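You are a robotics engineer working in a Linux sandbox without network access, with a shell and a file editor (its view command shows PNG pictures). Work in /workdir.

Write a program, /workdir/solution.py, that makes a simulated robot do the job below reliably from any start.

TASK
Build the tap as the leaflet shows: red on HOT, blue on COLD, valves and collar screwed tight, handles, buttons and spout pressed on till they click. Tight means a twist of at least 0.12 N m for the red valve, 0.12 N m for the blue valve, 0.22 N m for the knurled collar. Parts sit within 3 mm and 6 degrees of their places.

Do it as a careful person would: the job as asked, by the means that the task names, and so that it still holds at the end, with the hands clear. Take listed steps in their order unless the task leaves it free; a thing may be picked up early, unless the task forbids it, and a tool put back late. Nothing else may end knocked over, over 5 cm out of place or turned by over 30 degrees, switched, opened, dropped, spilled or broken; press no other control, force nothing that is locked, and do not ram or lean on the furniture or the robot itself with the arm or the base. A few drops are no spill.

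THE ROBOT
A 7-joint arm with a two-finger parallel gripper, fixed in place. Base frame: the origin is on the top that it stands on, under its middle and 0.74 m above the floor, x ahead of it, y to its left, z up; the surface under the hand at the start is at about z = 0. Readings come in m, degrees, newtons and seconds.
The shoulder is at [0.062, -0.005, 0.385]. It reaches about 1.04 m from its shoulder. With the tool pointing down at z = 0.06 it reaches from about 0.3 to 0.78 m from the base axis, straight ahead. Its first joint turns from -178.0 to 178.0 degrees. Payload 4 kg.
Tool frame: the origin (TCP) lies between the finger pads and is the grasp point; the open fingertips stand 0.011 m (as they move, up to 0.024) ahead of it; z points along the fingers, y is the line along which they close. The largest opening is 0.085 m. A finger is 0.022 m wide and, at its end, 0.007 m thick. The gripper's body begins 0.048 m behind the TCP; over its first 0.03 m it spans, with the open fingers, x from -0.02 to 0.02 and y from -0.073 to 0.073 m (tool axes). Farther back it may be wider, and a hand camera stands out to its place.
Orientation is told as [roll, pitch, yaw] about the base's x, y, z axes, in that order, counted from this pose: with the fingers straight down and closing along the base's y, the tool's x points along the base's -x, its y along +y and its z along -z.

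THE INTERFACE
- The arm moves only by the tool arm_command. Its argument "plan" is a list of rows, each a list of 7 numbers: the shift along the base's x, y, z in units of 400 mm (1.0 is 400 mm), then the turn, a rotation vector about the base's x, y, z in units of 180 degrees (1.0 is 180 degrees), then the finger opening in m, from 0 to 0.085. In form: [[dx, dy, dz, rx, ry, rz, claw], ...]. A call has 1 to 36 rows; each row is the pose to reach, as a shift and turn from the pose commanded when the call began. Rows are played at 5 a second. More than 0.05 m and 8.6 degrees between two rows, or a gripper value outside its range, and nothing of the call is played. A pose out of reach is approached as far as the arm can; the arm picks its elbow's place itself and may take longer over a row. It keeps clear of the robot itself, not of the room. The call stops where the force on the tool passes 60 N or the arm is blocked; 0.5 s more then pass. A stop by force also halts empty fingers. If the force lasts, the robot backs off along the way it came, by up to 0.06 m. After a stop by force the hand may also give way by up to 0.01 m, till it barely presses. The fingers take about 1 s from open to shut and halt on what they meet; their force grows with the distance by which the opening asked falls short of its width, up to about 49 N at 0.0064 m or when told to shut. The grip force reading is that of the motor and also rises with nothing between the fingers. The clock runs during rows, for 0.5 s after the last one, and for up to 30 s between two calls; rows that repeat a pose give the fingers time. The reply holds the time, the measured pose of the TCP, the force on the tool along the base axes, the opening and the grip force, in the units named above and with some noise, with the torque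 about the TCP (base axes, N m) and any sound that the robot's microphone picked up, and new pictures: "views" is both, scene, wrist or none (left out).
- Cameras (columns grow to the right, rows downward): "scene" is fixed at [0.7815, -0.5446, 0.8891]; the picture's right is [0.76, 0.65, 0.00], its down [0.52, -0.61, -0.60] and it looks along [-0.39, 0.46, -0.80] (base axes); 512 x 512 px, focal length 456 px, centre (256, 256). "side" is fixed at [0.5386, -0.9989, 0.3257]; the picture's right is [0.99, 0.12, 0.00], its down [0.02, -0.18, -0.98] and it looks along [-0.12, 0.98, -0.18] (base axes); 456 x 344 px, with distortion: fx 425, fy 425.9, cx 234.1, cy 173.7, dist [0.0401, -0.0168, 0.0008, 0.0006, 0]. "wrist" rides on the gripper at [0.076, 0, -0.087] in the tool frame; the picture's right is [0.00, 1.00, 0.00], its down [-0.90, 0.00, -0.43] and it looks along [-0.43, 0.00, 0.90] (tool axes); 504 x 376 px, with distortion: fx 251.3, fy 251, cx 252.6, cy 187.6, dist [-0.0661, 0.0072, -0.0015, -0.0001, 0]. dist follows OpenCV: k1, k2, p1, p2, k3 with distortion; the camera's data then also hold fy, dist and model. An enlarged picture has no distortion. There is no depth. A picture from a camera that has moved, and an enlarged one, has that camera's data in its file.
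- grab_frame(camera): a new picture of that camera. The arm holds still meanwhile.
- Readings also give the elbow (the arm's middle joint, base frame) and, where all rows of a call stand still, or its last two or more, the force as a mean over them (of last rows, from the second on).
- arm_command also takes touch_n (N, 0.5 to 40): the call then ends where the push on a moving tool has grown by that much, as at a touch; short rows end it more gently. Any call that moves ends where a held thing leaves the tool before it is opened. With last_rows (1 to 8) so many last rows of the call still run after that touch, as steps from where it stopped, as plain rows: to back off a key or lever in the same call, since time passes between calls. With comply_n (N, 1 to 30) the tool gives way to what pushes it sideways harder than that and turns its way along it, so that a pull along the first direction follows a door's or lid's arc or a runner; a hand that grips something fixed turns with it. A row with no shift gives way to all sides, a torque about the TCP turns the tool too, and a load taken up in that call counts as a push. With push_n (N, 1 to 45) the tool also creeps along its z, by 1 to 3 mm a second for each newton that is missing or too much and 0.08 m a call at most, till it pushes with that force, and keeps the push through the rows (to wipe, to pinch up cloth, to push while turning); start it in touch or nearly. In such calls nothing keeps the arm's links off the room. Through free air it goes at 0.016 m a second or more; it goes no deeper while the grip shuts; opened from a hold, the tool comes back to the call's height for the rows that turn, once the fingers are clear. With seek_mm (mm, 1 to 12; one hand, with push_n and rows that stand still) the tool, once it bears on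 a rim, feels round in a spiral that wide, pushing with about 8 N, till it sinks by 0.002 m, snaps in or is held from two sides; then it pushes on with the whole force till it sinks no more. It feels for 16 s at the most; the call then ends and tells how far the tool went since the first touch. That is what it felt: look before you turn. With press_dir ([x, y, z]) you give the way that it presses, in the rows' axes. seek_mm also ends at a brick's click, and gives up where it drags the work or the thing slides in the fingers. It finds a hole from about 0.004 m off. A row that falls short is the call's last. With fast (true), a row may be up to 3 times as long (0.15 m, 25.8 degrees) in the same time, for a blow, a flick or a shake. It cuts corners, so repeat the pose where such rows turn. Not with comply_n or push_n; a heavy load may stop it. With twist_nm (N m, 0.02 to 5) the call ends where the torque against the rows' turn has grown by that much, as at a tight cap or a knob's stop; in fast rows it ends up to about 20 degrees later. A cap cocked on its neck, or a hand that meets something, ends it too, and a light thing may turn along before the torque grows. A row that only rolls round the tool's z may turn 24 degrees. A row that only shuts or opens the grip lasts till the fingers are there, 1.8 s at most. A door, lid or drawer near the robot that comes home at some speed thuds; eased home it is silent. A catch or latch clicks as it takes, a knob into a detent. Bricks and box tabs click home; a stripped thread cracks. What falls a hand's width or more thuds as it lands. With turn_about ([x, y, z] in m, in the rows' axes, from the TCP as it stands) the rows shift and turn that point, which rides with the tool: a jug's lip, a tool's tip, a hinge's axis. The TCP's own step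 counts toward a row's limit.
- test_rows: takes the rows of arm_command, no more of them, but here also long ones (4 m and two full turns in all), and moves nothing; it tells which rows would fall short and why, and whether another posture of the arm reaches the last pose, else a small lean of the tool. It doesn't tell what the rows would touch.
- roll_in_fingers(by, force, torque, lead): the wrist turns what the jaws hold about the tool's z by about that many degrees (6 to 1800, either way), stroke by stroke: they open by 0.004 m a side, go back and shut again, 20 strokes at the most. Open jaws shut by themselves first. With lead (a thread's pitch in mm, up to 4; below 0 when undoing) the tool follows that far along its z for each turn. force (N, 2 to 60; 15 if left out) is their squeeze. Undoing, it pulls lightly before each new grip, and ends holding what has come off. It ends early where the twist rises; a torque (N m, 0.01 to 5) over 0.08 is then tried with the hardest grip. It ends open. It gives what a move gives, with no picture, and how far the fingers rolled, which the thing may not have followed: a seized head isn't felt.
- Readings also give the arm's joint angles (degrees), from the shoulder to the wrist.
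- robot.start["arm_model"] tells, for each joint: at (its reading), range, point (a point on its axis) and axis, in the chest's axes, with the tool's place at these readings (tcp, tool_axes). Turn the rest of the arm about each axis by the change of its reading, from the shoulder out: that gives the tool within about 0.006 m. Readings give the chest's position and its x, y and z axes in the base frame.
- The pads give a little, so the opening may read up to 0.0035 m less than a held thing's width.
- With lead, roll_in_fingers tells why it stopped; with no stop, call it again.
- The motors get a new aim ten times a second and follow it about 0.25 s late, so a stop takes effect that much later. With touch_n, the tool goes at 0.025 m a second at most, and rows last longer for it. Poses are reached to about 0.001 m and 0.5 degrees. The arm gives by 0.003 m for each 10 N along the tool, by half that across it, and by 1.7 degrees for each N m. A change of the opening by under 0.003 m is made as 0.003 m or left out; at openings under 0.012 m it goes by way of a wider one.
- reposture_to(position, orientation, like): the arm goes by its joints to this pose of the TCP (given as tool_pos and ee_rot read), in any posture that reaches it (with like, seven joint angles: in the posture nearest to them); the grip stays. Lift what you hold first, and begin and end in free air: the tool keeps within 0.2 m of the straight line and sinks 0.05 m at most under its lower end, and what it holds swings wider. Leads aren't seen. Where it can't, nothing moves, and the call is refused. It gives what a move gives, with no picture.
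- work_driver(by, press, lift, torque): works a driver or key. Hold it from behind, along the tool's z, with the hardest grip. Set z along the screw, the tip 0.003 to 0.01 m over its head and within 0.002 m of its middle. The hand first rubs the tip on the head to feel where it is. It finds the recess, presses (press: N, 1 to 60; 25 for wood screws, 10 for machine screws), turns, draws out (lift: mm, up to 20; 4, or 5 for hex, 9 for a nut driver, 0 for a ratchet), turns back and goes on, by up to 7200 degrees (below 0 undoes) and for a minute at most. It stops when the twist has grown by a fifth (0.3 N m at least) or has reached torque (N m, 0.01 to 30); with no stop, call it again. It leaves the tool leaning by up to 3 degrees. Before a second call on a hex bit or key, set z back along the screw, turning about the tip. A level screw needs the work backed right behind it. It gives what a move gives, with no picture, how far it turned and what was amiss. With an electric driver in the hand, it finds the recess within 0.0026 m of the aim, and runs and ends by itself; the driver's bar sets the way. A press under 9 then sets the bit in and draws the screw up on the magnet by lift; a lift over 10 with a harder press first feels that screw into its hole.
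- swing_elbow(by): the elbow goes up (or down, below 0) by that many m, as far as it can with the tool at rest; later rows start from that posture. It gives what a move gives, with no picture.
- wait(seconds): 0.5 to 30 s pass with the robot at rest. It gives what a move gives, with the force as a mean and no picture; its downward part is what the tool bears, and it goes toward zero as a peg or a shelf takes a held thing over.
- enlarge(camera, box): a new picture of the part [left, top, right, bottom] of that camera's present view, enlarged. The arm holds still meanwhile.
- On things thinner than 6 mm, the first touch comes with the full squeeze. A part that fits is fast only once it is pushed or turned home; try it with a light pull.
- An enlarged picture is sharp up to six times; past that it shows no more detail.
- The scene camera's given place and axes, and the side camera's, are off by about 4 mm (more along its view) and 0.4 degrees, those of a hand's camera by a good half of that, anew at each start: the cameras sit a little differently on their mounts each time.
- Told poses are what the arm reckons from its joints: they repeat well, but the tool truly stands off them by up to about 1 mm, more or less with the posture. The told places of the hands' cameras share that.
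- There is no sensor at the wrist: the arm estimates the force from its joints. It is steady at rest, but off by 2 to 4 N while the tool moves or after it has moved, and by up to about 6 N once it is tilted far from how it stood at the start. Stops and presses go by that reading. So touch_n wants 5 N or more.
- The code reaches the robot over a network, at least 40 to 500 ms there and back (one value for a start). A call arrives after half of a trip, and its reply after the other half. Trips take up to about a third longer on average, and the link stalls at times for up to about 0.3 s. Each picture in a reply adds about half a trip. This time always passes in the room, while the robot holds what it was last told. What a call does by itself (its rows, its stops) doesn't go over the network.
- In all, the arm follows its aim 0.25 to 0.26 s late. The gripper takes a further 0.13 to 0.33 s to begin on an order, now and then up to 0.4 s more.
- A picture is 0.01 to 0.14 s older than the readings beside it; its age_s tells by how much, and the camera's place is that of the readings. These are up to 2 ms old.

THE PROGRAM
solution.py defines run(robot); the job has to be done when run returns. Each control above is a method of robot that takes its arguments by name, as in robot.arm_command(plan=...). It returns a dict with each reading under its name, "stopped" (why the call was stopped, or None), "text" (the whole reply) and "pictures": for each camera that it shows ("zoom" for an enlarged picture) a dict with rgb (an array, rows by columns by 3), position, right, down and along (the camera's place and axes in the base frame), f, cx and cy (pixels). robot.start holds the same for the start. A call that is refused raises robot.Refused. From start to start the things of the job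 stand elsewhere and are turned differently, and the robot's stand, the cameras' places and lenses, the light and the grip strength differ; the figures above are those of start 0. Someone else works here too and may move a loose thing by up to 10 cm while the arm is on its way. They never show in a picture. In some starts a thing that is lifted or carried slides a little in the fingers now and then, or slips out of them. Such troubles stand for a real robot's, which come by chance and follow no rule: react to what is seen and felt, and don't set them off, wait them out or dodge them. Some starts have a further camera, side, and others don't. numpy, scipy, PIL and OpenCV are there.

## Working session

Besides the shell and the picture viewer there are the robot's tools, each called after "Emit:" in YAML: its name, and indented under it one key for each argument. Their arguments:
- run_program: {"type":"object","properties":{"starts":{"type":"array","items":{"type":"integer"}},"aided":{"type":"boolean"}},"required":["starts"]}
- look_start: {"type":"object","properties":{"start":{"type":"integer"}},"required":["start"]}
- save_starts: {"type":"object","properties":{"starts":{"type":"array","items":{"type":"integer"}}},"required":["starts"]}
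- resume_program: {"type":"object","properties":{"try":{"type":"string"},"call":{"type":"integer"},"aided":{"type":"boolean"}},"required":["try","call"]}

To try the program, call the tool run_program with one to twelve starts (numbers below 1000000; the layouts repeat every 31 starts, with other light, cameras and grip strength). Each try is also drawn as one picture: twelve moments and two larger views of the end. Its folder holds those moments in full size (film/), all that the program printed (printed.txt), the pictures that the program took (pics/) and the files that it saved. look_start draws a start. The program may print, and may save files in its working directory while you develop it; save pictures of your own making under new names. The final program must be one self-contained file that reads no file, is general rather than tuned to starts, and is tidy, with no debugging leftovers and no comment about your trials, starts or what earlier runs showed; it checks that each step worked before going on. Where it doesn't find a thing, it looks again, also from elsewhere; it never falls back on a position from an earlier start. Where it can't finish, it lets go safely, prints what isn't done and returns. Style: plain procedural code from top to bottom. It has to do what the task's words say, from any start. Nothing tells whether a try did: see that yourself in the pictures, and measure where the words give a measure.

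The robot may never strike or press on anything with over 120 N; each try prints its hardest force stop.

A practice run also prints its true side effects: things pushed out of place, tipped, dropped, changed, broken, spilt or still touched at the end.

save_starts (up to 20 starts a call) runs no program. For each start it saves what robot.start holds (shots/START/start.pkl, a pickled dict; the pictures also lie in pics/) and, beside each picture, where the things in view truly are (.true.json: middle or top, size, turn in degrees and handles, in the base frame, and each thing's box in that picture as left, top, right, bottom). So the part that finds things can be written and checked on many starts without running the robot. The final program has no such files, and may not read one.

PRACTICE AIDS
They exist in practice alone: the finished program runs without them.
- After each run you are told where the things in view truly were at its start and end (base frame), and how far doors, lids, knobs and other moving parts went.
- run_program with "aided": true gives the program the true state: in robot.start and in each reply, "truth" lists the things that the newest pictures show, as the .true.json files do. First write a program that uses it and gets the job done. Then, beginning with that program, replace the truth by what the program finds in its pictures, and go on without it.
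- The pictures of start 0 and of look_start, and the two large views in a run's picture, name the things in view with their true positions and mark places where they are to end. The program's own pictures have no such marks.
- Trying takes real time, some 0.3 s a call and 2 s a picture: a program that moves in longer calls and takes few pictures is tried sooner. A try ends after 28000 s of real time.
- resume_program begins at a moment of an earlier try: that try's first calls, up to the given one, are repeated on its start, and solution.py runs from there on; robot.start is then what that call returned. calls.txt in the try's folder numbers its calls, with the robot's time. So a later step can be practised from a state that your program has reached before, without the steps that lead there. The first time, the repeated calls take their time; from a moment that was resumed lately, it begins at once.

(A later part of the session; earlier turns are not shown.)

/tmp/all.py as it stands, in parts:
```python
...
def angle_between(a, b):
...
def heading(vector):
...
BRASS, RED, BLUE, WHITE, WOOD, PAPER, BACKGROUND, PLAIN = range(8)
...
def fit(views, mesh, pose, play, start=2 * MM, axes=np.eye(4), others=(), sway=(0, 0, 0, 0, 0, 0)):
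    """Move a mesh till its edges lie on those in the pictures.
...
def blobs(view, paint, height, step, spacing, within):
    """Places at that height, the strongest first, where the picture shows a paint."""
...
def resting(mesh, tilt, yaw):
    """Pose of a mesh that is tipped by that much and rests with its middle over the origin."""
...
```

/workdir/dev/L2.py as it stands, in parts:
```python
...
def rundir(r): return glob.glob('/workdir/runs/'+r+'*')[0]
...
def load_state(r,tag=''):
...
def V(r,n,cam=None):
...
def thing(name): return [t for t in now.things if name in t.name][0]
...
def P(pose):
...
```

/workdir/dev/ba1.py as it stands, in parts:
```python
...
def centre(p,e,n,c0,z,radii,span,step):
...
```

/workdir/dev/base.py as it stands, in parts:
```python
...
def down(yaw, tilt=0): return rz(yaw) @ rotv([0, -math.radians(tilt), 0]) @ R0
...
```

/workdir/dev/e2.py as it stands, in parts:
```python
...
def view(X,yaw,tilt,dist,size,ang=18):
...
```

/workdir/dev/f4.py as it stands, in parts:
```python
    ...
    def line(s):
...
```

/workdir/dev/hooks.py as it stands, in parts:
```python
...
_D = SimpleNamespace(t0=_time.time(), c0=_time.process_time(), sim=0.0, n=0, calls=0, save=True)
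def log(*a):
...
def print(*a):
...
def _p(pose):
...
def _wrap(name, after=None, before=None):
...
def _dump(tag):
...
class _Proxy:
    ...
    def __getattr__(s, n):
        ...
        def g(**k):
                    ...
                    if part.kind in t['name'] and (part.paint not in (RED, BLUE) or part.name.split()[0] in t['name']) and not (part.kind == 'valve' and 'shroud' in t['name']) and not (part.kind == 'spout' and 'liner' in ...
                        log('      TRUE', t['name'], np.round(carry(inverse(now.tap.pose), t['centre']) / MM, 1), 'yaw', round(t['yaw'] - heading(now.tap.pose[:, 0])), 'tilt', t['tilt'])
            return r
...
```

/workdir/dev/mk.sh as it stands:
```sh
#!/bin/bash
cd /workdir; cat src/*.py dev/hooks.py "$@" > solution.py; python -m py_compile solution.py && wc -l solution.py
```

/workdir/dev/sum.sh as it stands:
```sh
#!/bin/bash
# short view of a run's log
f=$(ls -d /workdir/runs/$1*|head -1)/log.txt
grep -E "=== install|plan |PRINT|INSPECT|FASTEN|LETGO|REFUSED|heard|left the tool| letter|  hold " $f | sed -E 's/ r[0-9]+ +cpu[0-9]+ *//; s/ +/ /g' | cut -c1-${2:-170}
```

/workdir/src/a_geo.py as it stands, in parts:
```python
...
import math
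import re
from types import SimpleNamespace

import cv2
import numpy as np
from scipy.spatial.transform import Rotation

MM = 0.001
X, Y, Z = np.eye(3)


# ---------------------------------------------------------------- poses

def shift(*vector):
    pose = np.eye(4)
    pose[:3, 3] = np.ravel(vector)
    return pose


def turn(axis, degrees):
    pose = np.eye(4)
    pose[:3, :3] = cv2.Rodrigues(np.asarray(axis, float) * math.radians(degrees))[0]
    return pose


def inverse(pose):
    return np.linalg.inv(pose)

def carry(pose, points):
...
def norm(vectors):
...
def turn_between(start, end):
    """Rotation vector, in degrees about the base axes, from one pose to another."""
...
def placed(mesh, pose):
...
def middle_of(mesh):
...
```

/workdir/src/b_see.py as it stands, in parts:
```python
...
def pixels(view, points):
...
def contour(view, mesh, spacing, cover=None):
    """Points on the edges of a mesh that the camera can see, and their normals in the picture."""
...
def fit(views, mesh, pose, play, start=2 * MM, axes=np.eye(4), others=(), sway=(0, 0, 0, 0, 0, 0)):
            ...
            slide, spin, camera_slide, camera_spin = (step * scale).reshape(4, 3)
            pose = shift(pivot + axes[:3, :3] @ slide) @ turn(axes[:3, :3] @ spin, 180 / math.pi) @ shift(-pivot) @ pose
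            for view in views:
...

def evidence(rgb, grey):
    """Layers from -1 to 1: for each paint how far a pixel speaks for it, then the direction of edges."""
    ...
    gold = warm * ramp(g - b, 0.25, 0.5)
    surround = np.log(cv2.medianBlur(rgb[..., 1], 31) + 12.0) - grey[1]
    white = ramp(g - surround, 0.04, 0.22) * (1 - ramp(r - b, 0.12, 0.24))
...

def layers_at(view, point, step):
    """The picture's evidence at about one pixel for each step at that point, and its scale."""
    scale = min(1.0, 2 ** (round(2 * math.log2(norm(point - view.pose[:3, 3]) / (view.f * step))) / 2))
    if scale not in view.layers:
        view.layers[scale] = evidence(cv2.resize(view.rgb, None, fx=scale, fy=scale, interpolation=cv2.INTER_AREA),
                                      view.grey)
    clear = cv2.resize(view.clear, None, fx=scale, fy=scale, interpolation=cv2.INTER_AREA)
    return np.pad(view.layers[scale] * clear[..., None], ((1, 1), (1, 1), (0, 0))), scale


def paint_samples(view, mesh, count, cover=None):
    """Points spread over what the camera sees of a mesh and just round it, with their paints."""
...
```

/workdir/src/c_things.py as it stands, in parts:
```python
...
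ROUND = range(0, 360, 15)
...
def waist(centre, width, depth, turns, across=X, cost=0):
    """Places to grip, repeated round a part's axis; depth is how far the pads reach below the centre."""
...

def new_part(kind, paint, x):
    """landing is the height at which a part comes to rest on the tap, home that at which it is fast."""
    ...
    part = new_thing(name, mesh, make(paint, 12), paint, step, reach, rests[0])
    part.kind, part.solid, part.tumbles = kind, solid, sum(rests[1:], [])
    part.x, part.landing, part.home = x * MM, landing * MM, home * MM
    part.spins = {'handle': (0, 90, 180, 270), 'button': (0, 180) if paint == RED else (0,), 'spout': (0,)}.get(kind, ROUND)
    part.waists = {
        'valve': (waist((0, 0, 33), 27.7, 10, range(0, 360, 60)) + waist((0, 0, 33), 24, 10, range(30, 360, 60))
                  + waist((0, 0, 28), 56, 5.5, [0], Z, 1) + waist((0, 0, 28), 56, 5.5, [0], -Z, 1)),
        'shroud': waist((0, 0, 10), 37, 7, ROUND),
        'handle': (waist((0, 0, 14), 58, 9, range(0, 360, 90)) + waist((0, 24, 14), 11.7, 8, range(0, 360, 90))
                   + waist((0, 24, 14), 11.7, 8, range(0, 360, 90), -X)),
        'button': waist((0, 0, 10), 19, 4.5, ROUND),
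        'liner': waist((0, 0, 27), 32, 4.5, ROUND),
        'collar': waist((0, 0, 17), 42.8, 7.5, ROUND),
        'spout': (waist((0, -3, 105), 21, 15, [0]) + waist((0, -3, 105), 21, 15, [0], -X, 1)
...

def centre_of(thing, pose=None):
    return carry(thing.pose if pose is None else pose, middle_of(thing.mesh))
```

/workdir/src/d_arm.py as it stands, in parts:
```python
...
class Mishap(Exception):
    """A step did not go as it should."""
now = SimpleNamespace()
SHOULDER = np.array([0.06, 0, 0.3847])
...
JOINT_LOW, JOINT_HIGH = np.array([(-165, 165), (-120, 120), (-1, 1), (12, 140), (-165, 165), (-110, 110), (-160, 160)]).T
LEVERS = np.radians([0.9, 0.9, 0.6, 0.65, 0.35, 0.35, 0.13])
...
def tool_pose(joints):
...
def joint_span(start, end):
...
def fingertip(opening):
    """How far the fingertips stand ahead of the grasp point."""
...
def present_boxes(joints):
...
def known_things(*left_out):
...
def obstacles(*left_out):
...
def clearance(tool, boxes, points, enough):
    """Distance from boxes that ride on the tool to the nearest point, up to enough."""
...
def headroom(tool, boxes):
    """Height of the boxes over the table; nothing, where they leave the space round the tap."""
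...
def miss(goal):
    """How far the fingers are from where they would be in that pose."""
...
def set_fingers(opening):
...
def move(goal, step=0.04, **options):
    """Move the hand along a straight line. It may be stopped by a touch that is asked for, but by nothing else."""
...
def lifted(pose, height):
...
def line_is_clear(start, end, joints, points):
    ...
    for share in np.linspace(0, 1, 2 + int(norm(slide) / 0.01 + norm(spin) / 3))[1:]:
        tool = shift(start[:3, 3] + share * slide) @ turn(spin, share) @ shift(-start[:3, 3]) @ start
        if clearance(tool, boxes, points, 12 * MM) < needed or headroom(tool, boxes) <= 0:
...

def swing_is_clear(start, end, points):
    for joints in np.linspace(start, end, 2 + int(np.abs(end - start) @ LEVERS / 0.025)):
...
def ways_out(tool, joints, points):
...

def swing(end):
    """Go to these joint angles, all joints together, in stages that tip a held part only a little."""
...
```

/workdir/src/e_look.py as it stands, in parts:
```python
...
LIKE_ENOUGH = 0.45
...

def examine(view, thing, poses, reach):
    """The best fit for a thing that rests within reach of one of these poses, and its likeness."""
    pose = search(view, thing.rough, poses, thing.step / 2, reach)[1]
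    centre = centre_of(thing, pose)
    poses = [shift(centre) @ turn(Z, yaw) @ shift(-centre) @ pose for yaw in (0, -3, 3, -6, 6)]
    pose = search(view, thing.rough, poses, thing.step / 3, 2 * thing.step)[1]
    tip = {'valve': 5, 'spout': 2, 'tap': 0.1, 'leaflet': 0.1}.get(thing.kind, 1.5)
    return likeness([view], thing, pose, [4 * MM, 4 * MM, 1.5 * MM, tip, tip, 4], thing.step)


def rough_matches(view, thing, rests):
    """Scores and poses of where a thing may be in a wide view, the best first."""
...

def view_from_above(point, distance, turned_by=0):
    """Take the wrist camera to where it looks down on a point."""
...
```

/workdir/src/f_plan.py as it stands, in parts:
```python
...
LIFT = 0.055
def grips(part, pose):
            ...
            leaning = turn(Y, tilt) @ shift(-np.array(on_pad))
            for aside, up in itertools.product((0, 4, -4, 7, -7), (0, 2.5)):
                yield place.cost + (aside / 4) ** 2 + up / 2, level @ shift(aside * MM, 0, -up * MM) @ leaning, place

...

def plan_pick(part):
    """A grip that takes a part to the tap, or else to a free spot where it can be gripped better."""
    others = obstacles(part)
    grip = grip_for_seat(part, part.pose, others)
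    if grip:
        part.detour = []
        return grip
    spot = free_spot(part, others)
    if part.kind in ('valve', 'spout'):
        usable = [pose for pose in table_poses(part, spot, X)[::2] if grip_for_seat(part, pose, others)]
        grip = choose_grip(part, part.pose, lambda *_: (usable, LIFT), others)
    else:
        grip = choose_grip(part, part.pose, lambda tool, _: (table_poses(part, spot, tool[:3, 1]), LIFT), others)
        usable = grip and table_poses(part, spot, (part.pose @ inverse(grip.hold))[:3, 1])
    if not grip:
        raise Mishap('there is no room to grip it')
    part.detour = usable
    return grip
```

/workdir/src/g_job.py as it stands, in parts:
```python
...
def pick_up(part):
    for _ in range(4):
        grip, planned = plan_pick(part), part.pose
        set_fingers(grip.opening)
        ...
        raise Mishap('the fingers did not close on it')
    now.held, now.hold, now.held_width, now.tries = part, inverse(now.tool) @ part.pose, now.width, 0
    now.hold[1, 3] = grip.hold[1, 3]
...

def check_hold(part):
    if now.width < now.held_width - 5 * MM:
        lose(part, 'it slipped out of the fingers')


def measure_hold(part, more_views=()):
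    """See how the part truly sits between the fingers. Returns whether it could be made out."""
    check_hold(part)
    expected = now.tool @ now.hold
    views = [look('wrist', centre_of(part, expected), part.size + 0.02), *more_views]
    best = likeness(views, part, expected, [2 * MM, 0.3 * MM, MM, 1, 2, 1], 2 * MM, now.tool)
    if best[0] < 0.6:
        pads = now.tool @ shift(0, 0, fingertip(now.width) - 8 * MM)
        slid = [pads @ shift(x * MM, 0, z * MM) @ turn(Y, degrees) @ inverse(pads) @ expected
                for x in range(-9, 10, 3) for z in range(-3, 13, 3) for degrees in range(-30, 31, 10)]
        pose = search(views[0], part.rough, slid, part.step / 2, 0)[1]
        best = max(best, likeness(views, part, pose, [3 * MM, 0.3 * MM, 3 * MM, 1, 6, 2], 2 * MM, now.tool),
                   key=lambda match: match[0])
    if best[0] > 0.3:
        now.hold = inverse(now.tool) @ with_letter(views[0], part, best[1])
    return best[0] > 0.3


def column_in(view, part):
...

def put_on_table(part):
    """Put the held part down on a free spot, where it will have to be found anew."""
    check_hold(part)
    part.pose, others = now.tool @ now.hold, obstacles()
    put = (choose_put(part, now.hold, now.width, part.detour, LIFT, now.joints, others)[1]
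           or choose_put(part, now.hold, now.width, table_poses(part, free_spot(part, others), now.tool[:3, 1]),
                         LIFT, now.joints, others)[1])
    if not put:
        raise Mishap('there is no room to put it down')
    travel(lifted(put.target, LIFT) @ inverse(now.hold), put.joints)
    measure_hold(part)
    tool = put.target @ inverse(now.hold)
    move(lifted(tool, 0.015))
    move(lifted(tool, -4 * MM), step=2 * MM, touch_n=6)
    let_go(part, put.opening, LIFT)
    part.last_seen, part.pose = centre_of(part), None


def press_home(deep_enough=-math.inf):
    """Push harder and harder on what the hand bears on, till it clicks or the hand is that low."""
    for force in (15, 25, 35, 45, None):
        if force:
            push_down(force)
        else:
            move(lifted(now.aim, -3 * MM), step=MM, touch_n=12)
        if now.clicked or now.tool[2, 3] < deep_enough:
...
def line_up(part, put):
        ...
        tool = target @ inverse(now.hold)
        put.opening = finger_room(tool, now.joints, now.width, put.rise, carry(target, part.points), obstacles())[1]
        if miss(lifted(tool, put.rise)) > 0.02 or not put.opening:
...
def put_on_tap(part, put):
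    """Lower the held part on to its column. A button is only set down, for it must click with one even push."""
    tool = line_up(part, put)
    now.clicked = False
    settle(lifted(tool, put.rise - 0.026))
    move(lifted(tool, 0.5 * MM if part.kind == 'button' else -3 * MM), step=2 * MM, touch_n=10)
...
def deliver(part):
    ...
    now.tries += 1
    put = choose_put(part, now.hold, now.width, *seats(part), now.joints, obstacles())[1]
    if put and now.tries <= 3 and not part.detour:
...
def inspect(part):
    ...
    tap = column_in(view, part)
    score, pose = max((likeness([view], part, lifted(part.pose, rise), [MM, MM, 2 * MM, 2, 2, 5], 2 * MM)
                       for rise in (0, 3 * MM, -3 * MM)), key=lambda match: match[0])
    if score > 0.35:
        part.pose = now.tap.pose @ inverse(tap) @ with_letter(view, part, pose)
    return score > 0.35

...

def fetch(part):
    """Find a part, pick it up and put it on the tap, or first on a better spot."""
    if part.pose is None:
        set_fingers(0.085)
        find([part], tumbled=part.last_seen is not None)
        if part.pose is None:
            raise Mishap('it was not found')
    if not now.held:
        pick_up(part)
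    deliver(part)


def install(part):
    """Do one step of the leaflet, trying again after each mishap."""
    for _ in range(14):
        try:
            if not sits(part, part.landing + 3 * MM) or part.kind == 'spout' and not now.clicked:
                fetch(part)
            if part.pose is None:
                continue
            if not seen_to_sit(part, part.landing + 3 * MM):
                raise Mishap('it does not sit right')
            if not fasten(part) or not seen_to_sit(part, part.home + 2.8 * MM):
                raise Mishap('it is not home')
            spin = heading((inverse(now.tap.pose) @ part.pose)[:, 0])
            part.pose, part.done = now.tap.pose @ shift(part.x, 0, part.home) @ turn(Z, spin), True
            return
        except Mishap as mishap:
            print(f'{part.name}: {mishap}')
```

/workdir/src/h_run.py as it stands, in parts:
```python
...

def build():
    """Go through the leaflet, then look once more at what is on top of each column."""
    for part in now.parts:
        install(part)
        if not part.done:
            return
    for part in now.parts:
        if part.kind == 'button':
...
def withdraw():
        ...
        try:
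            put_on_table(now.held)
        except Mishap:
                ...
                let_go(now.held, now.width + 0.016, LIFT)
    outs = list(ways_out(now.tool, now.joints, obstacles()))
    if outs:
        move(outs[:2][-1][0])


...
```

```bash
cd /workdir && mkdir -p old && cp -r src old/src_025 && python - <<'E'
import re
def sub(path, old, new, count=1):
    s=open(path).read()
    assert old in s, (path, old[:60])
    open(path,'w').write(s.replace(old,new) if count==0 else s.replace(old,new,count))
def swap(path, name, new):
    s=open(path).read()
    m=re.search(r'^def %s\(.*?(?=^\S|\Z)'%name, s[0:], re.S|re.M) if False else None
    start=s.index('\ndef %s('%name)+1
    m=re.search(r'\n\n\n(?=\S)', s[start:])
    end=start+m.start() if m else len(s.rstrip('\n'))
    open(path,'w').write(s[:start]+new.strip('\n')+s[end:])
open('/workdir/dev/ed.py','w').write('''import re
def sub(path, old, new, count=1):
    path='/workdir/src/'+path
    s=open(path).read()
    assert old in s, (path, old[:60])
    open(path,'w').write(s.replace(old,new) if count==0 else s.replace(old,new,count))
def swap(path, name, new):
    path='/workdir/src/'+path
    s=open(path).read()
    start=s.index('\\ndef %s('%name)+1
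    m=re.search(r'\\n\\n\\n(?=\\S)', s[start:])
    end=start+m.start() if m else len(s.rstrip('\\n'))
    if new.strip(): open(path,'w').write(s[:start]+new.strip('\\n')+s[end:])
    else: open(path,'w').write((s[:start]+s[end+3:]) if m else s[:start].rstrip('\\n')+'\\n')
''')
E
cat > /tmp/e1.py <<'E'
exec(open('/workdir/dev/ed.py').read())
B='b_see.py'
swap(B,'hide','''
def hide(view, mesh, border, spared=()):
    """Mark what a mesh covers in the picture, and so many pixels round it, as telling nothing."""
    local = placed(mesh, inverse(view.pose))
    front = ((local['normals'] * local['faces'][:, 0]).sum(1) < 0) & (local['faces'][..., 2] > 0.01).all(1)
    covered = np.zeros(view.clear.shape, np.uint8)
    for corners in np.round(8 * pixels(view, mesh['faces'][front & ~np.isin(mesh['paint'], spared)]) - 4):
        cv2.fillConvexPoly(covered, corners.astype(np.int32), 1, shift=3)
    view.clear[cv2.dilate(covered, None, iterations=border) > 0] = 0
''')
sub(B,"def evidence(rgb, grey):","def evidence(rgb, grey, pixel_size):")
sub(B,"cv2.medianBlur(rgb[..., 1], 31)","cv2.medianBlur(rgb[..., 1], min(int(0.04 / pixel_size), 60) * 2 + 1)")
swap(B,'layers_at','''
def layers_at(view, point, step):
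    """The picture's evidence at about one pixel for each step at that point, and its scale."""
    pixel_size = norm(point - view.pose[:3, 3]) / view.f
    scale = min(1.0, 2 ** (round(2 * math.log2(pixel_size / step)) / 2))
    if scale not in view.layers:
        small = cv2.resize(view.rgb, None, fx=scale, fy=scale, interpolation=cv2.INTER_AREA)
        view.layers[scale] = evidence(small, view.grey, pixel_size / scale)
    clear = cv2.resize(view.clear, None, fx=scale, fy=scale, interpolation=cv2.INTER_AREA)
    return np.pad(view.layers[scale] * clear[..., None], ((1, 1), (1, 1), (0, 0))), scale
''')
swap(B,'search','''
def grid(step, reach, rise=0):
    """Shifts in steps, so far each way over the table and so far up and down."""
    flat, upright = [np.arange(-int(far / step), int(far / step) + 1) * step for far in (reach, rise)]
    return np.stack(np.meshgrid(flat, flat, upright), axis=-1).reshape(-1, 3)


def agreement(view, layers, scale, mesh, slides):
    """For each shift of a mesh, how well its paints and edges agree with a picture's evidence."""
    rim, normals = contour(view, mesh, 2 / scale)
    if len(rim) < 8:
        return np.zeros(len(slides))
    spots, paints = paint_samples(view, mesh, 130)
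    lens = np.array([[view.f * scale, 0, view.centre[0] * scale + 1], [0, view.f * scale, view.centre[1] * scale + 1],
                     [0, 0, 1]]) @ view.pose[:3, :3].T
    points = np.concatenate([spots, rim]) - view.pose[:3, 3]
    u, v, w = (lens @ points.T).astype(np.float32)[..., None] + (lens @ slides.T).astype(np.float32)[:, None]
    cells = (np.clip(v / w, 0, len(layers) - 1).astype(int) * layers.shape[1]
             + np.clip(u / w, 0, layers.shape[1] - 1).astype(int)) * layers.shape[2]
    weights = 1 / np.bincount(paints)[paints] / len(set(paints))
    colour = weights @ layers.take(cells[:len(spots)] + paints[:, None])
    nx, ny = normals.T
    edges = (nx * nx - ny * ny) @ layers.take(cells[len(spots):] + 8) + 2 * nx * ny @ layers.take(cells[len(spots):] + 9)
    return 0.3 * colour + 0.7 * edges / len(rim)


def best_first(matches):
    return sorted(matches, key=lambda match: -match[0])


def search(views, mesh, poses, step, slides):
    """Give each pose the shift that suits the pictures best. Returns their scores and poses, the best first."""
    sheets = [(view, *layers_at(view, carry(poses[0], middle_of(mesh)), step)) for view in views]
    matches = []
    for pose in poses:
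        scores = np.mean([agreement(*sheet, placed(mesh, pose), slides) for sheet in sheets], axis=0)
        matches.append((scores.max(), shift(slides[scores.argmax()]) @ pose))
    return best_first(matches)


def best_match(view, thing, poses, step, reach):
    return search([view], thing.rough, poses, step, grid(step, reach))[0]
''')
A='a_geo.py'
sub(A,'''def inverse(pose):''','''def turn_about(point, axis, degrees):
    return shift(point) @ turn(axis, degrees) @ shift(-point)


def inverse(pose):''')
sub(B,"pose = shift(pivot + axes[:3, :3] @ slide) @ turn(axes[:3, :3] @ spin, 180 / math.pi) @ shift(-pivot) @ pose","pose = shift(axes[:3, :3] @ slide) @ turn_about(pivot, axes[:3, :3] @ spin, 180 / math.pi) @ pose")
C='c_things.py'
sub(C,"part.kind, part.solid, part.tumbles = kind, solid, sum(rests[1:], [])","part.kind, part.solid, part.period, part.tumbles = kind, solid, period, sum(rests[1:], [])")
sub(C,'''    part.waists = {
        'valve': (waist((0, 0, 33), 27.7, 10, range(0, 360, 60)) + waist((0, 0, 33), 24, 10, range(30, 360, 60))
                  + waist((0, 0, 28), 56, 5.5, [0], Z, 1) + waist((0, 0, 28), 56, 5.5, [0], -Z, 1)),
        'shroud': waist((0, 0, 10), 37, 7, ROUND),''','''    part.waists = {
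        'valve': (waist((0, 0, 33), 27.7, 10, range(0, 360, 60)) + waist((0, 0, 33), 24, 10, range(30, 360, 60))
                  + ends(56, 5.5)),
        'shroud': waist((0, 0, 10), 37, 7, ROUND) + ends(20, 7),''')
sub(C,'''        'button': waist((0, 0, 10), 19, 4.5, ROUND),
        'liner': waist((0, 0, 27), 32, 4.5, ROUND),
        'collar': waist((0, 0, 17), 42.8, 7.5, ROUND),''','''        'button': waist((0, 0, 10), 19, 4.5, ROUND) + ends(16, 4.5),
        'liner': waist((0, 0, 27), 32, 4.5, ROUND) + ends(31.2, 7),
        'collar': waist((0, 0, 17), 42.8, 7.5, ROUND) + ends(24.2, 7),''')
sub(C,'''def new_part(kind''','''def ends(length, depth):
    """Places to grip a part that lies on its side from end to end."""
    return waist((0, 0, length / 2), length, depth, [0], Z, 1) + waist((0, 0, length / 2), length, depth, [0], -Z, 1)


def new_part(kind''')
sub(C,'''def centre_of(''','''def attitudes(part):
    """Poses of a part with its middle at the origin, turned every way in steps of about 20 degrees."""
    return [turn(Z, yaw) @ turn(X, tilt) @ turn(Z, spin) @ shift(-middle_of(part.mesh)) for tilt in range(0, 181, 18)
            for yaw in np.linspace(0, 360, max(round(18 * math.sin(math.radians(tilt))), 1), endpoint=False)
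            for spin in np.linspace(0, part.period, round(part.period / 22), endpoint=False)]


def centre_of(''')
D='d_arm.py'
sub(D,"tool = shift(start[:3, 3] + share * slide) @ turn(spin, share) @ shift(-start[:3, 3]) @ start","tool = shift(share * slide) @ turn_about(start[:3, 3], spin, share) @ start")
swap(D,'swing_is_clear','''
def swing_top(start, end, points):
    """How high the hand gets in a swing between two postures; infinite if it comes near anything."""
    way, top = np.linspace(start, end, 2 + int(np.abs(end - start) @ LEVERS / 0.025)), 0
    for joints in [*way[::-4], *way]:
        tool, boxes = tool_pose(joints), present_boxes(joints)
        if headroom(tool, boxes) < 0.03 or clearance(tool, boxes, points, 0.02) < 0.02:
            return math.inf
        top = max(top, tool[2, 3])
    return top
''')
swap(D,'travel','''
def routes(first, last):
    """Ways between two postures, as lists of postures: direct, or by a posture near the middle."""
    yield [first, last]
    for b, d, e, f in itertools.product((0, -8, -16, -26, -40), (0, -20, 20), (0, -50, 50), (0, -30, 30)):
        bend = (first + last) / 2 * (1, 1, 0, 1, 1, 1, 1) + (0, b, 0, d, e, f, 0)
        if ((bend > JOINT_LOW) & (bend < JOINT_HIGH)).all():
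            yield [first, bend, last]


def best_route(goal, joints, points):
    """The pose to back off to and the postures to swing through on a short, low and clear way to a goal."""
    def judge(option):
        top = max(swing_top(a, b, points) for a, b in zip(option[1], option[1][1:]))
        return (10 if now.held else 1) * (top - max(now.tool[2, 3], goal[2, 3])), option

    def clear_ends(pose, posture):
        found = ((other, angles, norm(other[:3, 3] - pose[:3, 3]))
                 for other, angles in itertools.chain([(pose, posture)], ways_out(pose, posture, points)))
        return list(itertools.islice((end for end in found if swing_top(end[1], end[1], points) < math.inf), 3))

    return cheapest([(2 * (out + back) + norm(np.diff(route, axis=0) * LEVERS).sum() + 0.1 * len(route), (pose, route))
                     for (pose, first, out), (_, last, back)
                     in itertools.product(clear_ends(now.tool, now.joints), clear_ends(goal, joints))
                     for route in routes(first, last)], judge, 0.1)[1]


def travel(goal, joints):
    """Take the hand to a pose and posture by a way that is clear of everything known."""
    points = obstacles()
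    if (miss(goal) < 0.1 and norm(turn_between(now.tool, goal)) < 20 and joint_span(now.joints, joints) < 70
            and line_is_clear(now.tool, goal, joints, points)):
        return move(goal)
    for _ in range(3):
        start, route = best_route(goal, joints, points) or (None, None)
        if route is None:
            break
        if miss(start) < MM:
            for posture in route[1:]:
                swing(posture)
            return move(goal)
        move(start)
    raise Mishap('there is no clear way for the arm')
''')
E
python /tmp/e1.py && grep -n "search(" src/*.py
```

```text
src/b_see.py:224:def search(views, mesh, poses, step, slides):
src/b_see.py:235:    return search([view], thing.rough, poses, step, grid(step, reach))[0]
src/e_look.py:58:    pose = search(view, thing.rough, poses, thing.step / 2, reach)[1]
src/e_look.py:61:    pose = search(view, thing.rough, poses, thing.step / 3, 2 * thing.step)[1]
src/e_look.py:72:    matches = [search(view, thing.rough, [shift(*place[:2], 0) @ rest for rest in rests], thing.step, thing.reach)
src/e_look.py:172:            tap.pose = search(look('wrist'), tap.rough, [tap.pose], 1.5 * MM, 0.025)[1]
src/g_job.py:79:        pose = search(views[0], part.rough, slid, part.step / 2, 0)[1]
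```

```bash
cd /workdir && cat > /tmp/e2.py <<'E'
exec(open('/workdir/dev/ed.py').read())
E='e_look.py'
swap(E,'examine','''
def examine(view, thing, poses, reach):
    """The best fit for a thing that rests within reach of one of these poses, and its likeness."""
    pose = best_match(view, thing, poses, thing.step / 2, reach)[1]
    poses = [turn_about(centre_of(thing, pose), Z, yaw) @ pose for yaw in (0, -3, 3, -6, 6)]
    pose = best_match(view, thing, poses, thing.step / 3, 2 * thing.step)[1]
    tip = {'valve': 5, 'spout': 2, 'tap': 0.1, 'leaflet': 0.1}.get(thing.kind, 1.5)
    return likeness([view], thing, pose, [4 * MM, 4 * MM, 1.5 * MM, tip, tip, 4], thing.step)
''')
swap(E,'rough_matches','''
def close_looks(view, thing, rests):
    """Close views of the likeliest places for a thing in a wide view, each with the poses to try there."""
    if thing.kind == 'leaflet':
        places = carry(now.tap.pose, [(x, y, 0) for x in (-0.2, 0, 0.2) for y in (0.2, 0.4)])
    else:
        places = blobs(view, thing.paint, centre_of(thing, rests[0])[2], thing.step, 0.8 * thing.reach, on_table)
    matches = best_first(best_match(view, thing, [shift(*place[:2], 0) @ rest for rest in rests], thing.step, thing.reach)
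                         for place in places[:40])
    tried = [centre_of(other) for other in known_things() if other.size < 0.1]
    for score, pose in matches[:6]:
        centre = centre_of(thing, pose)
        if score > 0.2 and all(norm(centre - place) > 0.012 for place in tried):
            tried.append(centre)
            yield (look(view.camera, centre, thing.size + 0.025),
                   [shift(*centre[:2], 0) @ rest for rest in rests] if thing.size < 0.1 else [pose])


def without_known(view, spared=()):
    for mesh in other_meshes():
        hide(view, mesh, 1, spared)
    return view
''')
swap(E,'find_in','''
def find_in(camera, wanted):
    """Look for things in a camera's whole view, and make sure of each in a close view."""
    view = without_known(look(camera))
    for thing in wanted:
        facing = turn(Z, heading(now.tap.pose[:, 0]) if thing.kind == 'leaflet' else 0)
        for close, poses in close_looks(view, thing, [facing @ rest for rest in thing.rests]):
            score, pose = examine(close, thing, poses, 4 * thing.step)
            if score > LIKE_ENOUGH:
                thing.pose = pose
                hide(view, placed(thing.rough, pose), 1)
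                break
''')
swap(E,'view_from_above','''
def view_from_above(point, distance, earlier=()):
    """Take the wrist camera to where it has a free view down on a point, and another one than it had earlier."""
    mount, points, poses, costs = now.cameras['wrist'].mount, obstacles(), [], []
    for side, tilt in itertools.product(range(-180, 180, 30), (0, 15, 30, 45, 60)):
        tool = hand_pose(point, heading(point - SHOULDER) + side, tilt) @ shift(-carry(mount, distance * Z))
        seen = carry(inverse(tool @ mount), points)
        blocked = ((norm(seen[:, :2]) < 0.02) & (seen[:, 2] < distance - 0.03)).any()
        alike = any(angle_between((tool @ mount)[:3, 2], point - view.pose[:3, 3]) < 32 for view in earlier)
        poses.append(tool)
        costs.append(abs(side) / 90 + 4 * blocked + 8 * alike)
    go_to_any(poses, costs)


def lookouts(hint=None):
    """Move the arm over more and more of the table, and name the cameras to look through meanwhile."""
    yield 'scene'
    places = [(carry(now.tap.pose, (x, y, 0)), 0.42) for y in (0.12, -0.2) for x in (0, -0.33, 0.33)]
    if hint is not None:
        places = sorted(places + [(hint * (1, 1, 0), 0.34)], key=lambda place: norm(place[0] - hint))
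    for index, (place, distance) in enumerate(places):
        try:
            view_from_above(place, distance)
        except Mishap:
            continue
        yield from ('wrist', 'scene') if index % 2 == 0 else ('wrist',)
''')
swap(E,'find','''
def find(wanted):
    for camera in lookouts():
        find_in(camera, [thing for thing in wanted if thing.pose is None])
        if all(thing.pose is not None for thing in wanted):
            break


def refined(views, part, pose):
    """Likeness and pose of a part that is roughly in that pose in some views."""
    for degrees in (9, 6, 4):
        poses = [turn_about(centre_of(part, pose), axis, degrees) @ pose for axis in (0 * X, X, -X, Y, -Y, Z, -Z)]
        pose = search(views, part.rough, poses, part.step / 2, grid(part.step / 2, part.step, part.step))[0][1]
    return likeness(views, part, pose, [3 * MM] * 3 + [6] * 3, part.step)


def pin_down(part, point):
    """Measure from two sides a part that lies near a point in any way at all, if it is there."""
    views, reach = [], 0.015 + part.size / 4
    poses = [shift(point) @ attitude for attitude in attitudes(part)]
    for rise in (0, reach):
        view_from_above(point, 0.2 + part.size, views)
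        views.append(without_known(look('wrist', point, part.size + 0.07), (WOOD, PLAIN)))
        matches = search(views, part.rough, poses, part.step, grid(part.step, reach, rise))
        poses = [pose for _, pose in matches[:50]]
    fits = []
    while poses and len(fits) < 5:
        fits.append(refined(views, part, poses[0]))
        poses = [pose for pose in poses if angle_between(pose[:3, 2], poses[0][:3, 2]) > 25
                 or part.kind == 'spout' and angle_between(pose[:3, 0], poses[0][:3, 0]) > 25]
    score, pose = best_first(fits)[0]
    part.pose = pose if score > LIKE_ENOUGH else None


def find_again(part):
    """Look for a part that was dropped or moved."""
    for camera in lookouts(part.last_seen):
        sightings = []
        for close, poses in close_looks(without_known(look(camera), (WOOD, PLAIN)), part, part.rests + part.tumbles):
            sightings.append(best_match(without_known(close, (WOOD, PLAIN)), part, poses, part.step / 2, 4 * part.step))
            if sightings[-1][0] > 0.5:
                break
        for score, pose in best_first(sightings)[:2]:
            if score > 0.25 and part.pose is None:
                pin_down(part, centre_of(part, pose))
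        if part.pose is not None:
            return
    raise Mishap('it was not found')
''')
sub(E,"search(look('wrist'), tap.rough, [tap.pose], 1.5 * MM, 0.025)[1]","best_match(look('wrist'), tap, [tap.pose], 1.5 * MM, 0.025)[1]")
F='f_plan.py'
sub(F,'''            for aside, up in itertools.product((0, 4, -4, 7, -7), (0, 2.5)):
                yield place.cost + (aside / 4) ** 2 + up / 2, level @ shift(aside * MM, 0, -up * MM) @ leaning, place''','''            for aside, up in itertools.product((0, 4, -4, 7, -7), (0, 0.45)):
                yield place.cost + (aside / 4) ** 2 + 3 * up, level @ shift(aside * MM, 0, -up * place.depth) @ leaning, place''')
swap(F,'free_spot','''
def free_spots(part, others):
    """A few places on the table with room all round, in easy reach and away from its edges."""
    offsets = np.array(list(itertools.product(np.arange(-0.5, 0.51, 0.025), np.arange(-0.3, 0.2, 0.025), [0])))
    spots, others = carry(now.tap.pose, offsets) * (1, 1, 0), others[::3]
    room = np.array([(norm(others[:, :2] - spot[:2]) - 0.7 * np.minimum(others[:, 2], 0.15)).min() for spot in spots])
    costs = (5 * abs(norm((spots - SHOULDER)[:, :2]) - 0.52) + norm(spots - centre_of(part)) + 2 * norm(offsets)
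             + 10 * np.maximum(0.2 - spots[:, 0], 0) + 60 * np.maximum(0.035 + part.size / 2 - room, 0))
    for _ in range(3):
        spot = spots[np.argmin(costs)]
        costs[norm(spots - spot) < 0.1] = math.inf
        yield spot
''')
swap(F,'table_poses','''
def table_poses(part, pose, spot, across=X, tilt=None):
    """Poses at a spot in which to put a part down: as it lies in that pose, or tipped about the fingers' line."""
    change = 0 if tilt is None else angle_between(pose[:3, 2], Z) - tilt
    for way in (1, -1):
        attitude = turn(across, way * change) @ shift(-pose[:3, 3]) @ pose
        if tilt is None or abs(angle_between(attitude[:3, 2], Z) - tilt) < 12:
            first = resting(part.solid, attitude, 0)
            return [shift(spot) @ turn(Z, yaw) @ first for yaw in ROUND]
    return []
''')
swap(F,'plan_pick','''
def plan_pick(part):
    """A grip that takes a part to the tap or else to a free spot, where it lies more upright or can be gripped better."""
    def righted(tool, _=None):
        return table_poses(part, part.pose, spot, tool[:3, 1], 0 if tilt < 105 else tilt - 103), LIFT

    others, tilt = obstacles(part), angle_between(part.pose[:3, 2], Z)
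    grip, part.detour = grip_for_seat(part, part.pose, others), []
    if grip:
        return grip
    for spot in free_spots(part, others):
        grip = part.kind not in ('valve', 'spout') and choose_grip(part, part.pose, righted, others)
        if grip:
            part.detour = righted(part.pose @ inverse(grip.hold))[0]
            return grip
        poses = table_poses(part, part.pose, spot)
        part.detour = [pose for pose in poses[::2] if grip_for_seat(part, pose, others)] or poses
        grip = choose_grip(part, part.pose, lambda *_: (part.detour, LIFT), others)
        if grip:
            return grip
    raise Mishap('there is no room to grip it')
''')
G='g_job.py'
swap(G,'check_hold','''
def check_hold(part):
    if now.width < 3 * MM:
        lose(part, 'it slipped out of the fingers')
''')
swap(G,'measure_hold','''
def measure_hold(part, more_views=()):
    """See how the part truly sits between the fingers. Returns whether it could be made out."""
    check_hold(part)
    expected, others = now.tool @ now.hold, other_meshes(part)
    views = [look('wrist', centre_of(part, expected), part.size + 0.02), *more_views]
    pose, edges = fit(views, part.mesh, expected, [2 * MM, 0.3 * MM, MM, 1, 2, 1], 2 * MM, now.tool, others)
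    if edges < 0.6:
        pads = carry(now.tool, (0, 0, fingertip(now.width) - 8 * MM))
        turned_poses = [turn_about(pads, now.tool[:3, 1], degrees) @ expected for degrees in range(-40, 41, 5)]
        slides = grid(1.5 * MM, 0.014)[:, [0, 2, 1]] @ now.tool[:3, :3].T
        slid = search(views[:1], part.rough, turned_poses, part.step / 2, slides)[0][1]
        slid, found = fit(views, part.mesh, slid, [3 * MM, 0.3 * MM, 3 * MM, 1, 6, 2], 2 * MM, now.tool, others)
        pose, edges = (slid, found) if found > edges + 0.03 else (pose, edges)
    if edges > 0.35:
        now.hold = inverse(now.tool) @ with_letter(views[0], part, pose)
    return edges > 0.35
''')
swap(G,'put_on_table','''
def put_on_table(part):
    """Put the held part down on a free spot: as planned, else upright, else as it lay."""
    def choices():
        yield part.detour
        for spot in free_spots(part, others):
            if part.kind not in ('valve', 'spout'):
                yield table_poses(part, now.tool @ now.hold, spot, now.tool[:3, 1], 0)
            yield table_poses(part, part.pose, spot)

    check_hold(part)
    others = obstacles()
    puts = (choose_put(part, now.hold, now.held_width, targets, LIFT, now.joints, others)[1] for targets in choices())
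    put = next(filter(None, puts), None)
    if not put:
        raise Mishap('there is no room to put it down')
    travel(lifted(put.target, LIFT) @ inverse(now.hold), put.joints)
    measure_hold(part)
    tool = put.target @ inverse(now.hold)
    move(lifted(tool, 0.015))
    move(lifted(tool, -4 * MM), step=2 * MM, touch_n=6)
    check_hold(part)
    let_go(part, put.opening, LIFT)
    part.last_seen, part.pose = centre_of(part), None
''')
sub(G,"finger_room(tool, now.joints, now.width, put.rise,","finger_room(tool, now.joints, now.held_width, put.rise,")
sub(G,"put = choose_put(part, now.hold, now.width, *seats(part), now.joints, obstacles())[1]","put = choose_put(part, now.hold, now.held_width, *seats(part), now.joints, obstacles())[1]")
sub(G,'''    else:
        put_on_table(part)
''','''    else:
        put_on_table(part)
        set_fingers(0.085)
        pin_down(part, part.last_seen)
''')
swap(G,'fetch','''
def fetch(part):
    """Find a part, pick it up and put it on the tap, or first on a better spot."""
    if part.pose is None:
        back_off()
        set_fingers(0.085)
        find_again(part)
    if not now.held:
        pick_up(part)
    deliver(part)
''')
sub('d_arm.py','''def swing(end):''','''def back_off():
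    for pose, _ in list(itertools.islice(ways_out(now.tool, now.joints, obstacles()), 2))[-1:]:
        move(pose)


def swing(end):''')
H='h_run.py'
swap(H,'build','''
def build():
    for part in now.parts:
        install(part)
        if not part.done:
            break
''')
sub(H,'''    outs = list(ways_out(now.tool, now.joints, obstacles()))
    if outs:
        move(outs[:2][-1][0])
''','''    back_off()
''')
E
python /tmp/e2.py && cat > dev/q2.py <<'E'
exec(open('/workdir/dev/L2.py').read())
run='025_start1'
L=open(rundir(run)+'/log.txt').read().split('\n')
last={}
for l in L:
    m=re.search(r' c(\d+) .*INSPECT (.*?) \(',l)
    if m: last.setdefault(m[2],[]).append(int(m[1]))
load_state(run,'end')
names=[p.name for p in now.parts]
poses={p.name:p.pose for p in now.parts}
for k,part in enumerate(now.parts):
    below=[p for p in now.parts[:k] if p.x==part.x]
    for p in now.parts: p.done=False; p.pose=None
    for p in below: p.pose=poses[p.name]; p.done=True
    cases=[('there',last[part.name][0])]
    if below: cases.append(('empty',last[below[-1].name][1]))
    for tag,c in cases:
        v=V(run,c)
        seeds=[now.tap.pose@shift(part.x,0,part.landing)@turn(Z,y) for y in range(0,part.period,10)]
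        sc,pose=search([v],part.rough,seeds,part.step/2,grid(part.step/2,2*MM,4*MM))[0]
        s,pose=likeness([v],part,pose,[MM,MM,2*MM,2,2,5],2*MM)
        print(part.name,tag,c,'%.2f %.2f'%(sc,s),P(pose))
E
python dev/q2.py
```

```text
red valve on HOT there 96 0.57 0.80 (-90.2 -0.2 56.9 | yaw 14.4 tilt 0.6)
blue valve on COLD there 168 0.53 0.81 (89.5 1.4 56.6 | yaw 3.5 tilt 0.4)
shroud on HOT there 210 0.57 0.69 (-90.2 -0.7 68.9 | yaw 11.4 tilt 0.3)
shroud on HOT empty 106 0.33 0.25 (-90.6 -0.0 67.6 | yaw 0.1 tilt 1.4)
shroud on COLD there 231 0.57 0.65 (90.3 0.3 67.8 | yaw 9.2 tilt 1.1)
shroud on COLD empty 178 0.31 0.16 (92.1 1.3 65.9 | yaw 9.9 tilt 0.6)
red handle on HOT there 253 0.55 0.73 (-89.6 -0.0 95.5 | yaw -0.0 tilt 0.5)
red handle on HOT empty 212 -0.06 0.06 (-91.7 1.5 99.0 | yaw 26.4 tilt 0.4)
blue handle on COLD there 281 0.50 0.79 (90.3 1.3 94.8 | yaw -0.1 tilt 0.2)
blue handle on COLD empty 233 -0.07 0.05 (88.3 -1.3 97.6 | yaw 44.6 tilt 0.1)
red button on HOT there 317 0.62 0.93 (-90.0 -1.0 111.6 | yaw -0.1 tilt 0.2)
red button on HOT empty 261 0.27 0.15 (-89.7 2.3 108.0 | yaw 0.2 tilt 1.2)
blue button on COLD there 344 0.70 0.89 (90.7 0.3 110.3 | yaw 10.1 tilt 0.4)
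blue button on COLD empty 291 0.23 0.15 (90.7 2.5 107.1 | yaw 10.0 tilt 0.1)
liner there 372 0.76 0.75 (0.4 0.1 79.0 | yaw 9.2 tilt 0.5)
collar there 403 0.66 0.71 (0.0 -0.2 75.5 | yaw 9.2 tilt 0.8)
collar empty 382 0.23 0.18 (-0.4 -1.5 70.5 | yaw 0.3 tilt 2.2)
spout there 439 0.85 0.93 (-0.6 0.3 54.0 | yaw 0.8 tilt 0.7)
spout empty 412 0.19 0.31 (-3.3 -4.3 53.0 | yaw 57.5 tilt 1.1)
```

```bash
cd /workdir && cat > /tmp/e3.py <<'E'
exec(open('/workdir/dev/ed.py').read())
E='e_look.py'
sub(E,'''        views.append(without_known(look('wrist', point, part.size + 0.07), (WOOD, PLAIN)))
''','''        view = look('wrist', point, part.size + 0.07)
        views.append(view if on_column(part, point) else without_known(view, (WOOD, PLAIN)))
''')
sub(E,'''        poses = [pose for _, pose in matches[:50]]
    fits = []
''','''        poses = [pose for _, pose in matches if not within_column(part, pose)][:50]
    fits = [(0, None)]
''')
sub(E,"while poses and len(fits) < 5:","while poses and len(fits) < 6:")
sub(E,'''def refined(''','''def on_column(part, point):
    """Whether a point is at or over the top of the column that a part goes on."""
    x, y, z = carry(inverse(now.tap.pose), point)
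    return math.hypot(x - part.x, y) < 0.04 and z > 0.06


def within_column(part, pose):
    """Whether a pose would have a part lower on its column than it can get."""
    x, y, z = carry(inverse(now.tap.pose), centre_of(part, pose))
    return math.hypot(x - part.x, y) < 0.02 and z < part.home + middle_of(part.mesh)[2] - 5 * MM and part.kind != 'spout'


def refined(''')
sub(E,'''    """Look for a part that was dropped or moved."""
    for camera in lookouts(part.last_seen):
        sightings = []
''','''    """Look for a part that was dropped or moved; first on its column, if that is where it was last."""
    if part.last_seen is not None and on_column(part, part.last_seen):
        pin_down(part, carry(now.tap.pose @ shift(part.x, 0, part.landing), middle_of(part.mesh)))
    for camera in lookouts(part.last_seen) if part.pose is None else ():
        sightings = []
''')
sub(E,'''        if part.pose is not None:
            return
    raise Mishap('it was not found')''','''        if part.pose is not None:
            break
    if part.pose is None:
        raise Mishap('it was not found')''')
G='g_job.py'
swap(G,'fetch','''
def fetch(part):
    """Pick a part up and put it on the tap, or first on a better spot."""
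    if not now.held:
        pick_up(part)
    deliver(part)
''')
swap(G,'install','''
def install(part):
    """Do one step of the leaflet, trying again after each mishap."""
    for _ in range(24):
        try:
            if part.pose is None:
                back_off()
                set_fingers(0.085)
                find_again(part)
            if not sits(part, part.landing + 3 * MM) or part.kind == 'spout' and not now.clicked:
                fetch(part)
            if not sits(part, part.landing + 8 * MM):
                continue
            if not seen_to_sit(part, part.landing + 3 * MM):
                raise Mishap('it does not sit right')
            if not fasten(part) or not seen_to_sit(part, part.home + 2.8 * MM):
                raise Mishap('it is not home')
            spin = heading((inverse(now.tap.pose) @ part.pose)[:, 0])
            part.pose, part.done = now.tap.pose @ shift(part.x, 0, part.home) @ turn(Z, spin), True
            return
        except Mishap as mishap:
            print(f'{part.name}: {mishap}')
''')
sub(G,"if not sits(part, part.landing + 8 * MM):","if part.pose is None or not on_column(part, carry(part.pose, 0.03 * Z)):")
sub(G,'''    if score > 0.35:
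        part.pose = now.tap.pose @ inverse(tap) @ with_letter(view, part, pose)
    return score > 0.35''','''    if score > LIKE_ENOUGH:
        part.pose = now.tap.pose @ inverse(tap) @ with_letter(view, part, pose)
    return score > LIKE_ENOUGH''')
sub(G,'''    score, pose = max((likeness([view], part, lifted(part.pose, rise), [MM, MM, 2 * MM, 2, 2, 5], 2 * MM)
                       for rise in (0, 3 * MM, -3 * MM)), key=lambda match: match[0])''','''    score, pose = best_first(likeness([view], part, lifted(part.pose, rise), [MM, MM, 2 * MM, 2, 2, 5], 2 * MM)
                             for rise in (0, 3 * MM, -3 * MM))[0]''')
sub(G,'''    now.held, now.hold, now.held_width, now.tries = part, inverse(now.tool) @ part.pose, now.width, 0''','''    now.held, now.hold, now.held_width, now.tries, now.clicked = part, inverse(now.tool) @ part.pose, now.width, 0, False''')
sub(G,'''    tool = line_up(part, put)
    now.clicked = False
''','''    tool = line_up(part, put)
''')
E
python /tmp/e3.py && cat >> dev/hooks.py <<'E'
def _pin0(part, point):
    _dump('pin'); log('  PIN', part.name, np.round(carry(inverse(now.tap.pose), point) / MM))
def _pin1(r, part, point):
    log('  PINNED', part.name, None if part.pose is None else (np.round(carry(inverse(now.tap.pose), centre_of(part)) / MM, 1), _p(part.pose)), getattr(_D, 'true', ''))
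_wrap('pin_down', _pin1, _pin0)
_wrap('find_again', None, lambda part: (_dump('lost'), log('  FIND AGAIN', part.name)))
_wrap('best_route', lambda r, *a: log('    route', None if r is None else len(r[1])))
_wrap('best_match', lambda r, view, thing, poses, step, reach: log('      match', thing.name, '%.2f' % r[0], _p(r[1])) if thing.last_seen is not None and abs(reach - 4 * thing.step) < 1e-9 and step < thing.step else None)
E
python - <<'E'
s=open('/workdir/dev/hooks.py').read()
s=s.replace("""                        log('      TRUE', t['name'], np.round(carry(inverse(now.tap.pose), t['centre']) / MM, 1), 'yaw', round(t['yaw'] - heading(now.tap.pose[:, 0])), 'tilt', t['tilt'])""","""                        line = 'TRUE %s %s yaw %d tilt %s' % (t['name'], np.round(carry(inverse(now.tap.pose), t['centre']) / MM, 1), round(t['yaw'] - heading(now.tap.pose[:, 0])), t['tilt'])
                        if line != getattr(_D, 'true', ''): log('      ' + line)
                        _D.true = line""")
open('/workdir/dev/hooks.py','w').write(s)
s=open('/workdir/dev/sum.sh').read()
s=s.replace('| letter|  hold "','|PINNED|FIND AGAIN|DROP"')
open('/workdir/dev/sum.sh','w').write(s)
E
cat > dev/stress.py <<'E'

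# ======== stress test: let go of each part once, somewhere on its way
import random as _random
_S = SimpleNamespace(rng=None, dropped=set(), left=None)
_command0 = command
def command(control, aim=None, **k):
    if _S.rng is None:
        _S.rng = _random.Random(int(now.cameras['scene'].grey[0] * 1e6) + SEED)
    part = now.held
    if part and part.name not in _S.dropped and part.kind in KINDS and aim is not None and miss(aim) > 5 * MM and now.width > 3 * MM:
        if _S.left is None:
            _S.left = _S.rng.uniform(0.5, 5.5)
        if _S.left < 1:
            share, _S.left = _S.rng.uniform(0.3, 1), None
            _S.dropped.add(part.name)
            try:
                if control == 'reposture_to':
                    j = now.joints + share * (np.array(k['like']) - now.joints); t = tool_pose(j)
                    o = Rotation.from_matrix(t[:3, :3] * [-1, 1, -1]).as_euler('xyz', degrees=True)
                    _command0(control, t, position=t[:3, 3].tolist(), orientation=o.tolist(), like=j.tolist())
                else:
                    plan = np.array(k['plan']); plan[:, :6] *= share
                    _command0(control, None, **dict(k, plan=plan.tolist()))
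            except Mishap:
                pass
            log('  DROP', part.name, _p(now.tool @ now.hold))
            _command0('arm_command', None, plan=[[0, 0, 0, 0, 0, 0, min(now.width + 0.02, 0.085)]] * 3)
            _command0('arm_command', None, plan=[[0, 0, 0, 0, 0, 0, 0]])
            now.stop = 'the held thing left the tool (test)'
            return
        _S.left -= 1
    return _command0(control, aim, **k)
E
echo "SEED = 1; KINDS = ('valve','shroud','handle','button','liner','collar','spout')" > /tmp/cfg.py; dev/mk.sh /tmp/cfg.py dev/stress.py; cat dev/p1.py
```

```text
1786 solution.py
exec(open('/workdir/dev/L2.py').read())
for r in sys.argv[1:]:
    load_state(r); print('==',r)
    for part in now.parts:
        t=time.time()
        if part.kind=='valve': part.pose=part.pose
        try:
            g=plan_pick(part); T=part.pose@inverse(g.hold)
            tg=(part.detour,LIFT) if part.detour else seats(part)
            c,put=choose_put(part,g.hold,g.width,*tg,g.joints,obstacles(part)); T2=put.target@inverse(g.hold)
            print('%-22s %.1fs'%(part.name,time.time()-t),'DETOUR' if part.detour else '', 'pick tilt %.0f up %.1f w %.0f open %.0f'%(angle_between(T[:3,2],-Z),T[2,0],g.width/MM,g.opening/MM),g.joints.round(),'put tilt %.0f up %.1f open %.0f cost %.1f'%(angle_between(T2[:3,2],-Z),T2[2,0],put.opening/MM,c),put.joints.round())
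            now.joints=put.joints
        except Mishap as e: print(part.name,e,time.time()-t)
        part.pose=seats(part)[0][0]@shift(0,0,part.home-part.landing); part.done=True
```

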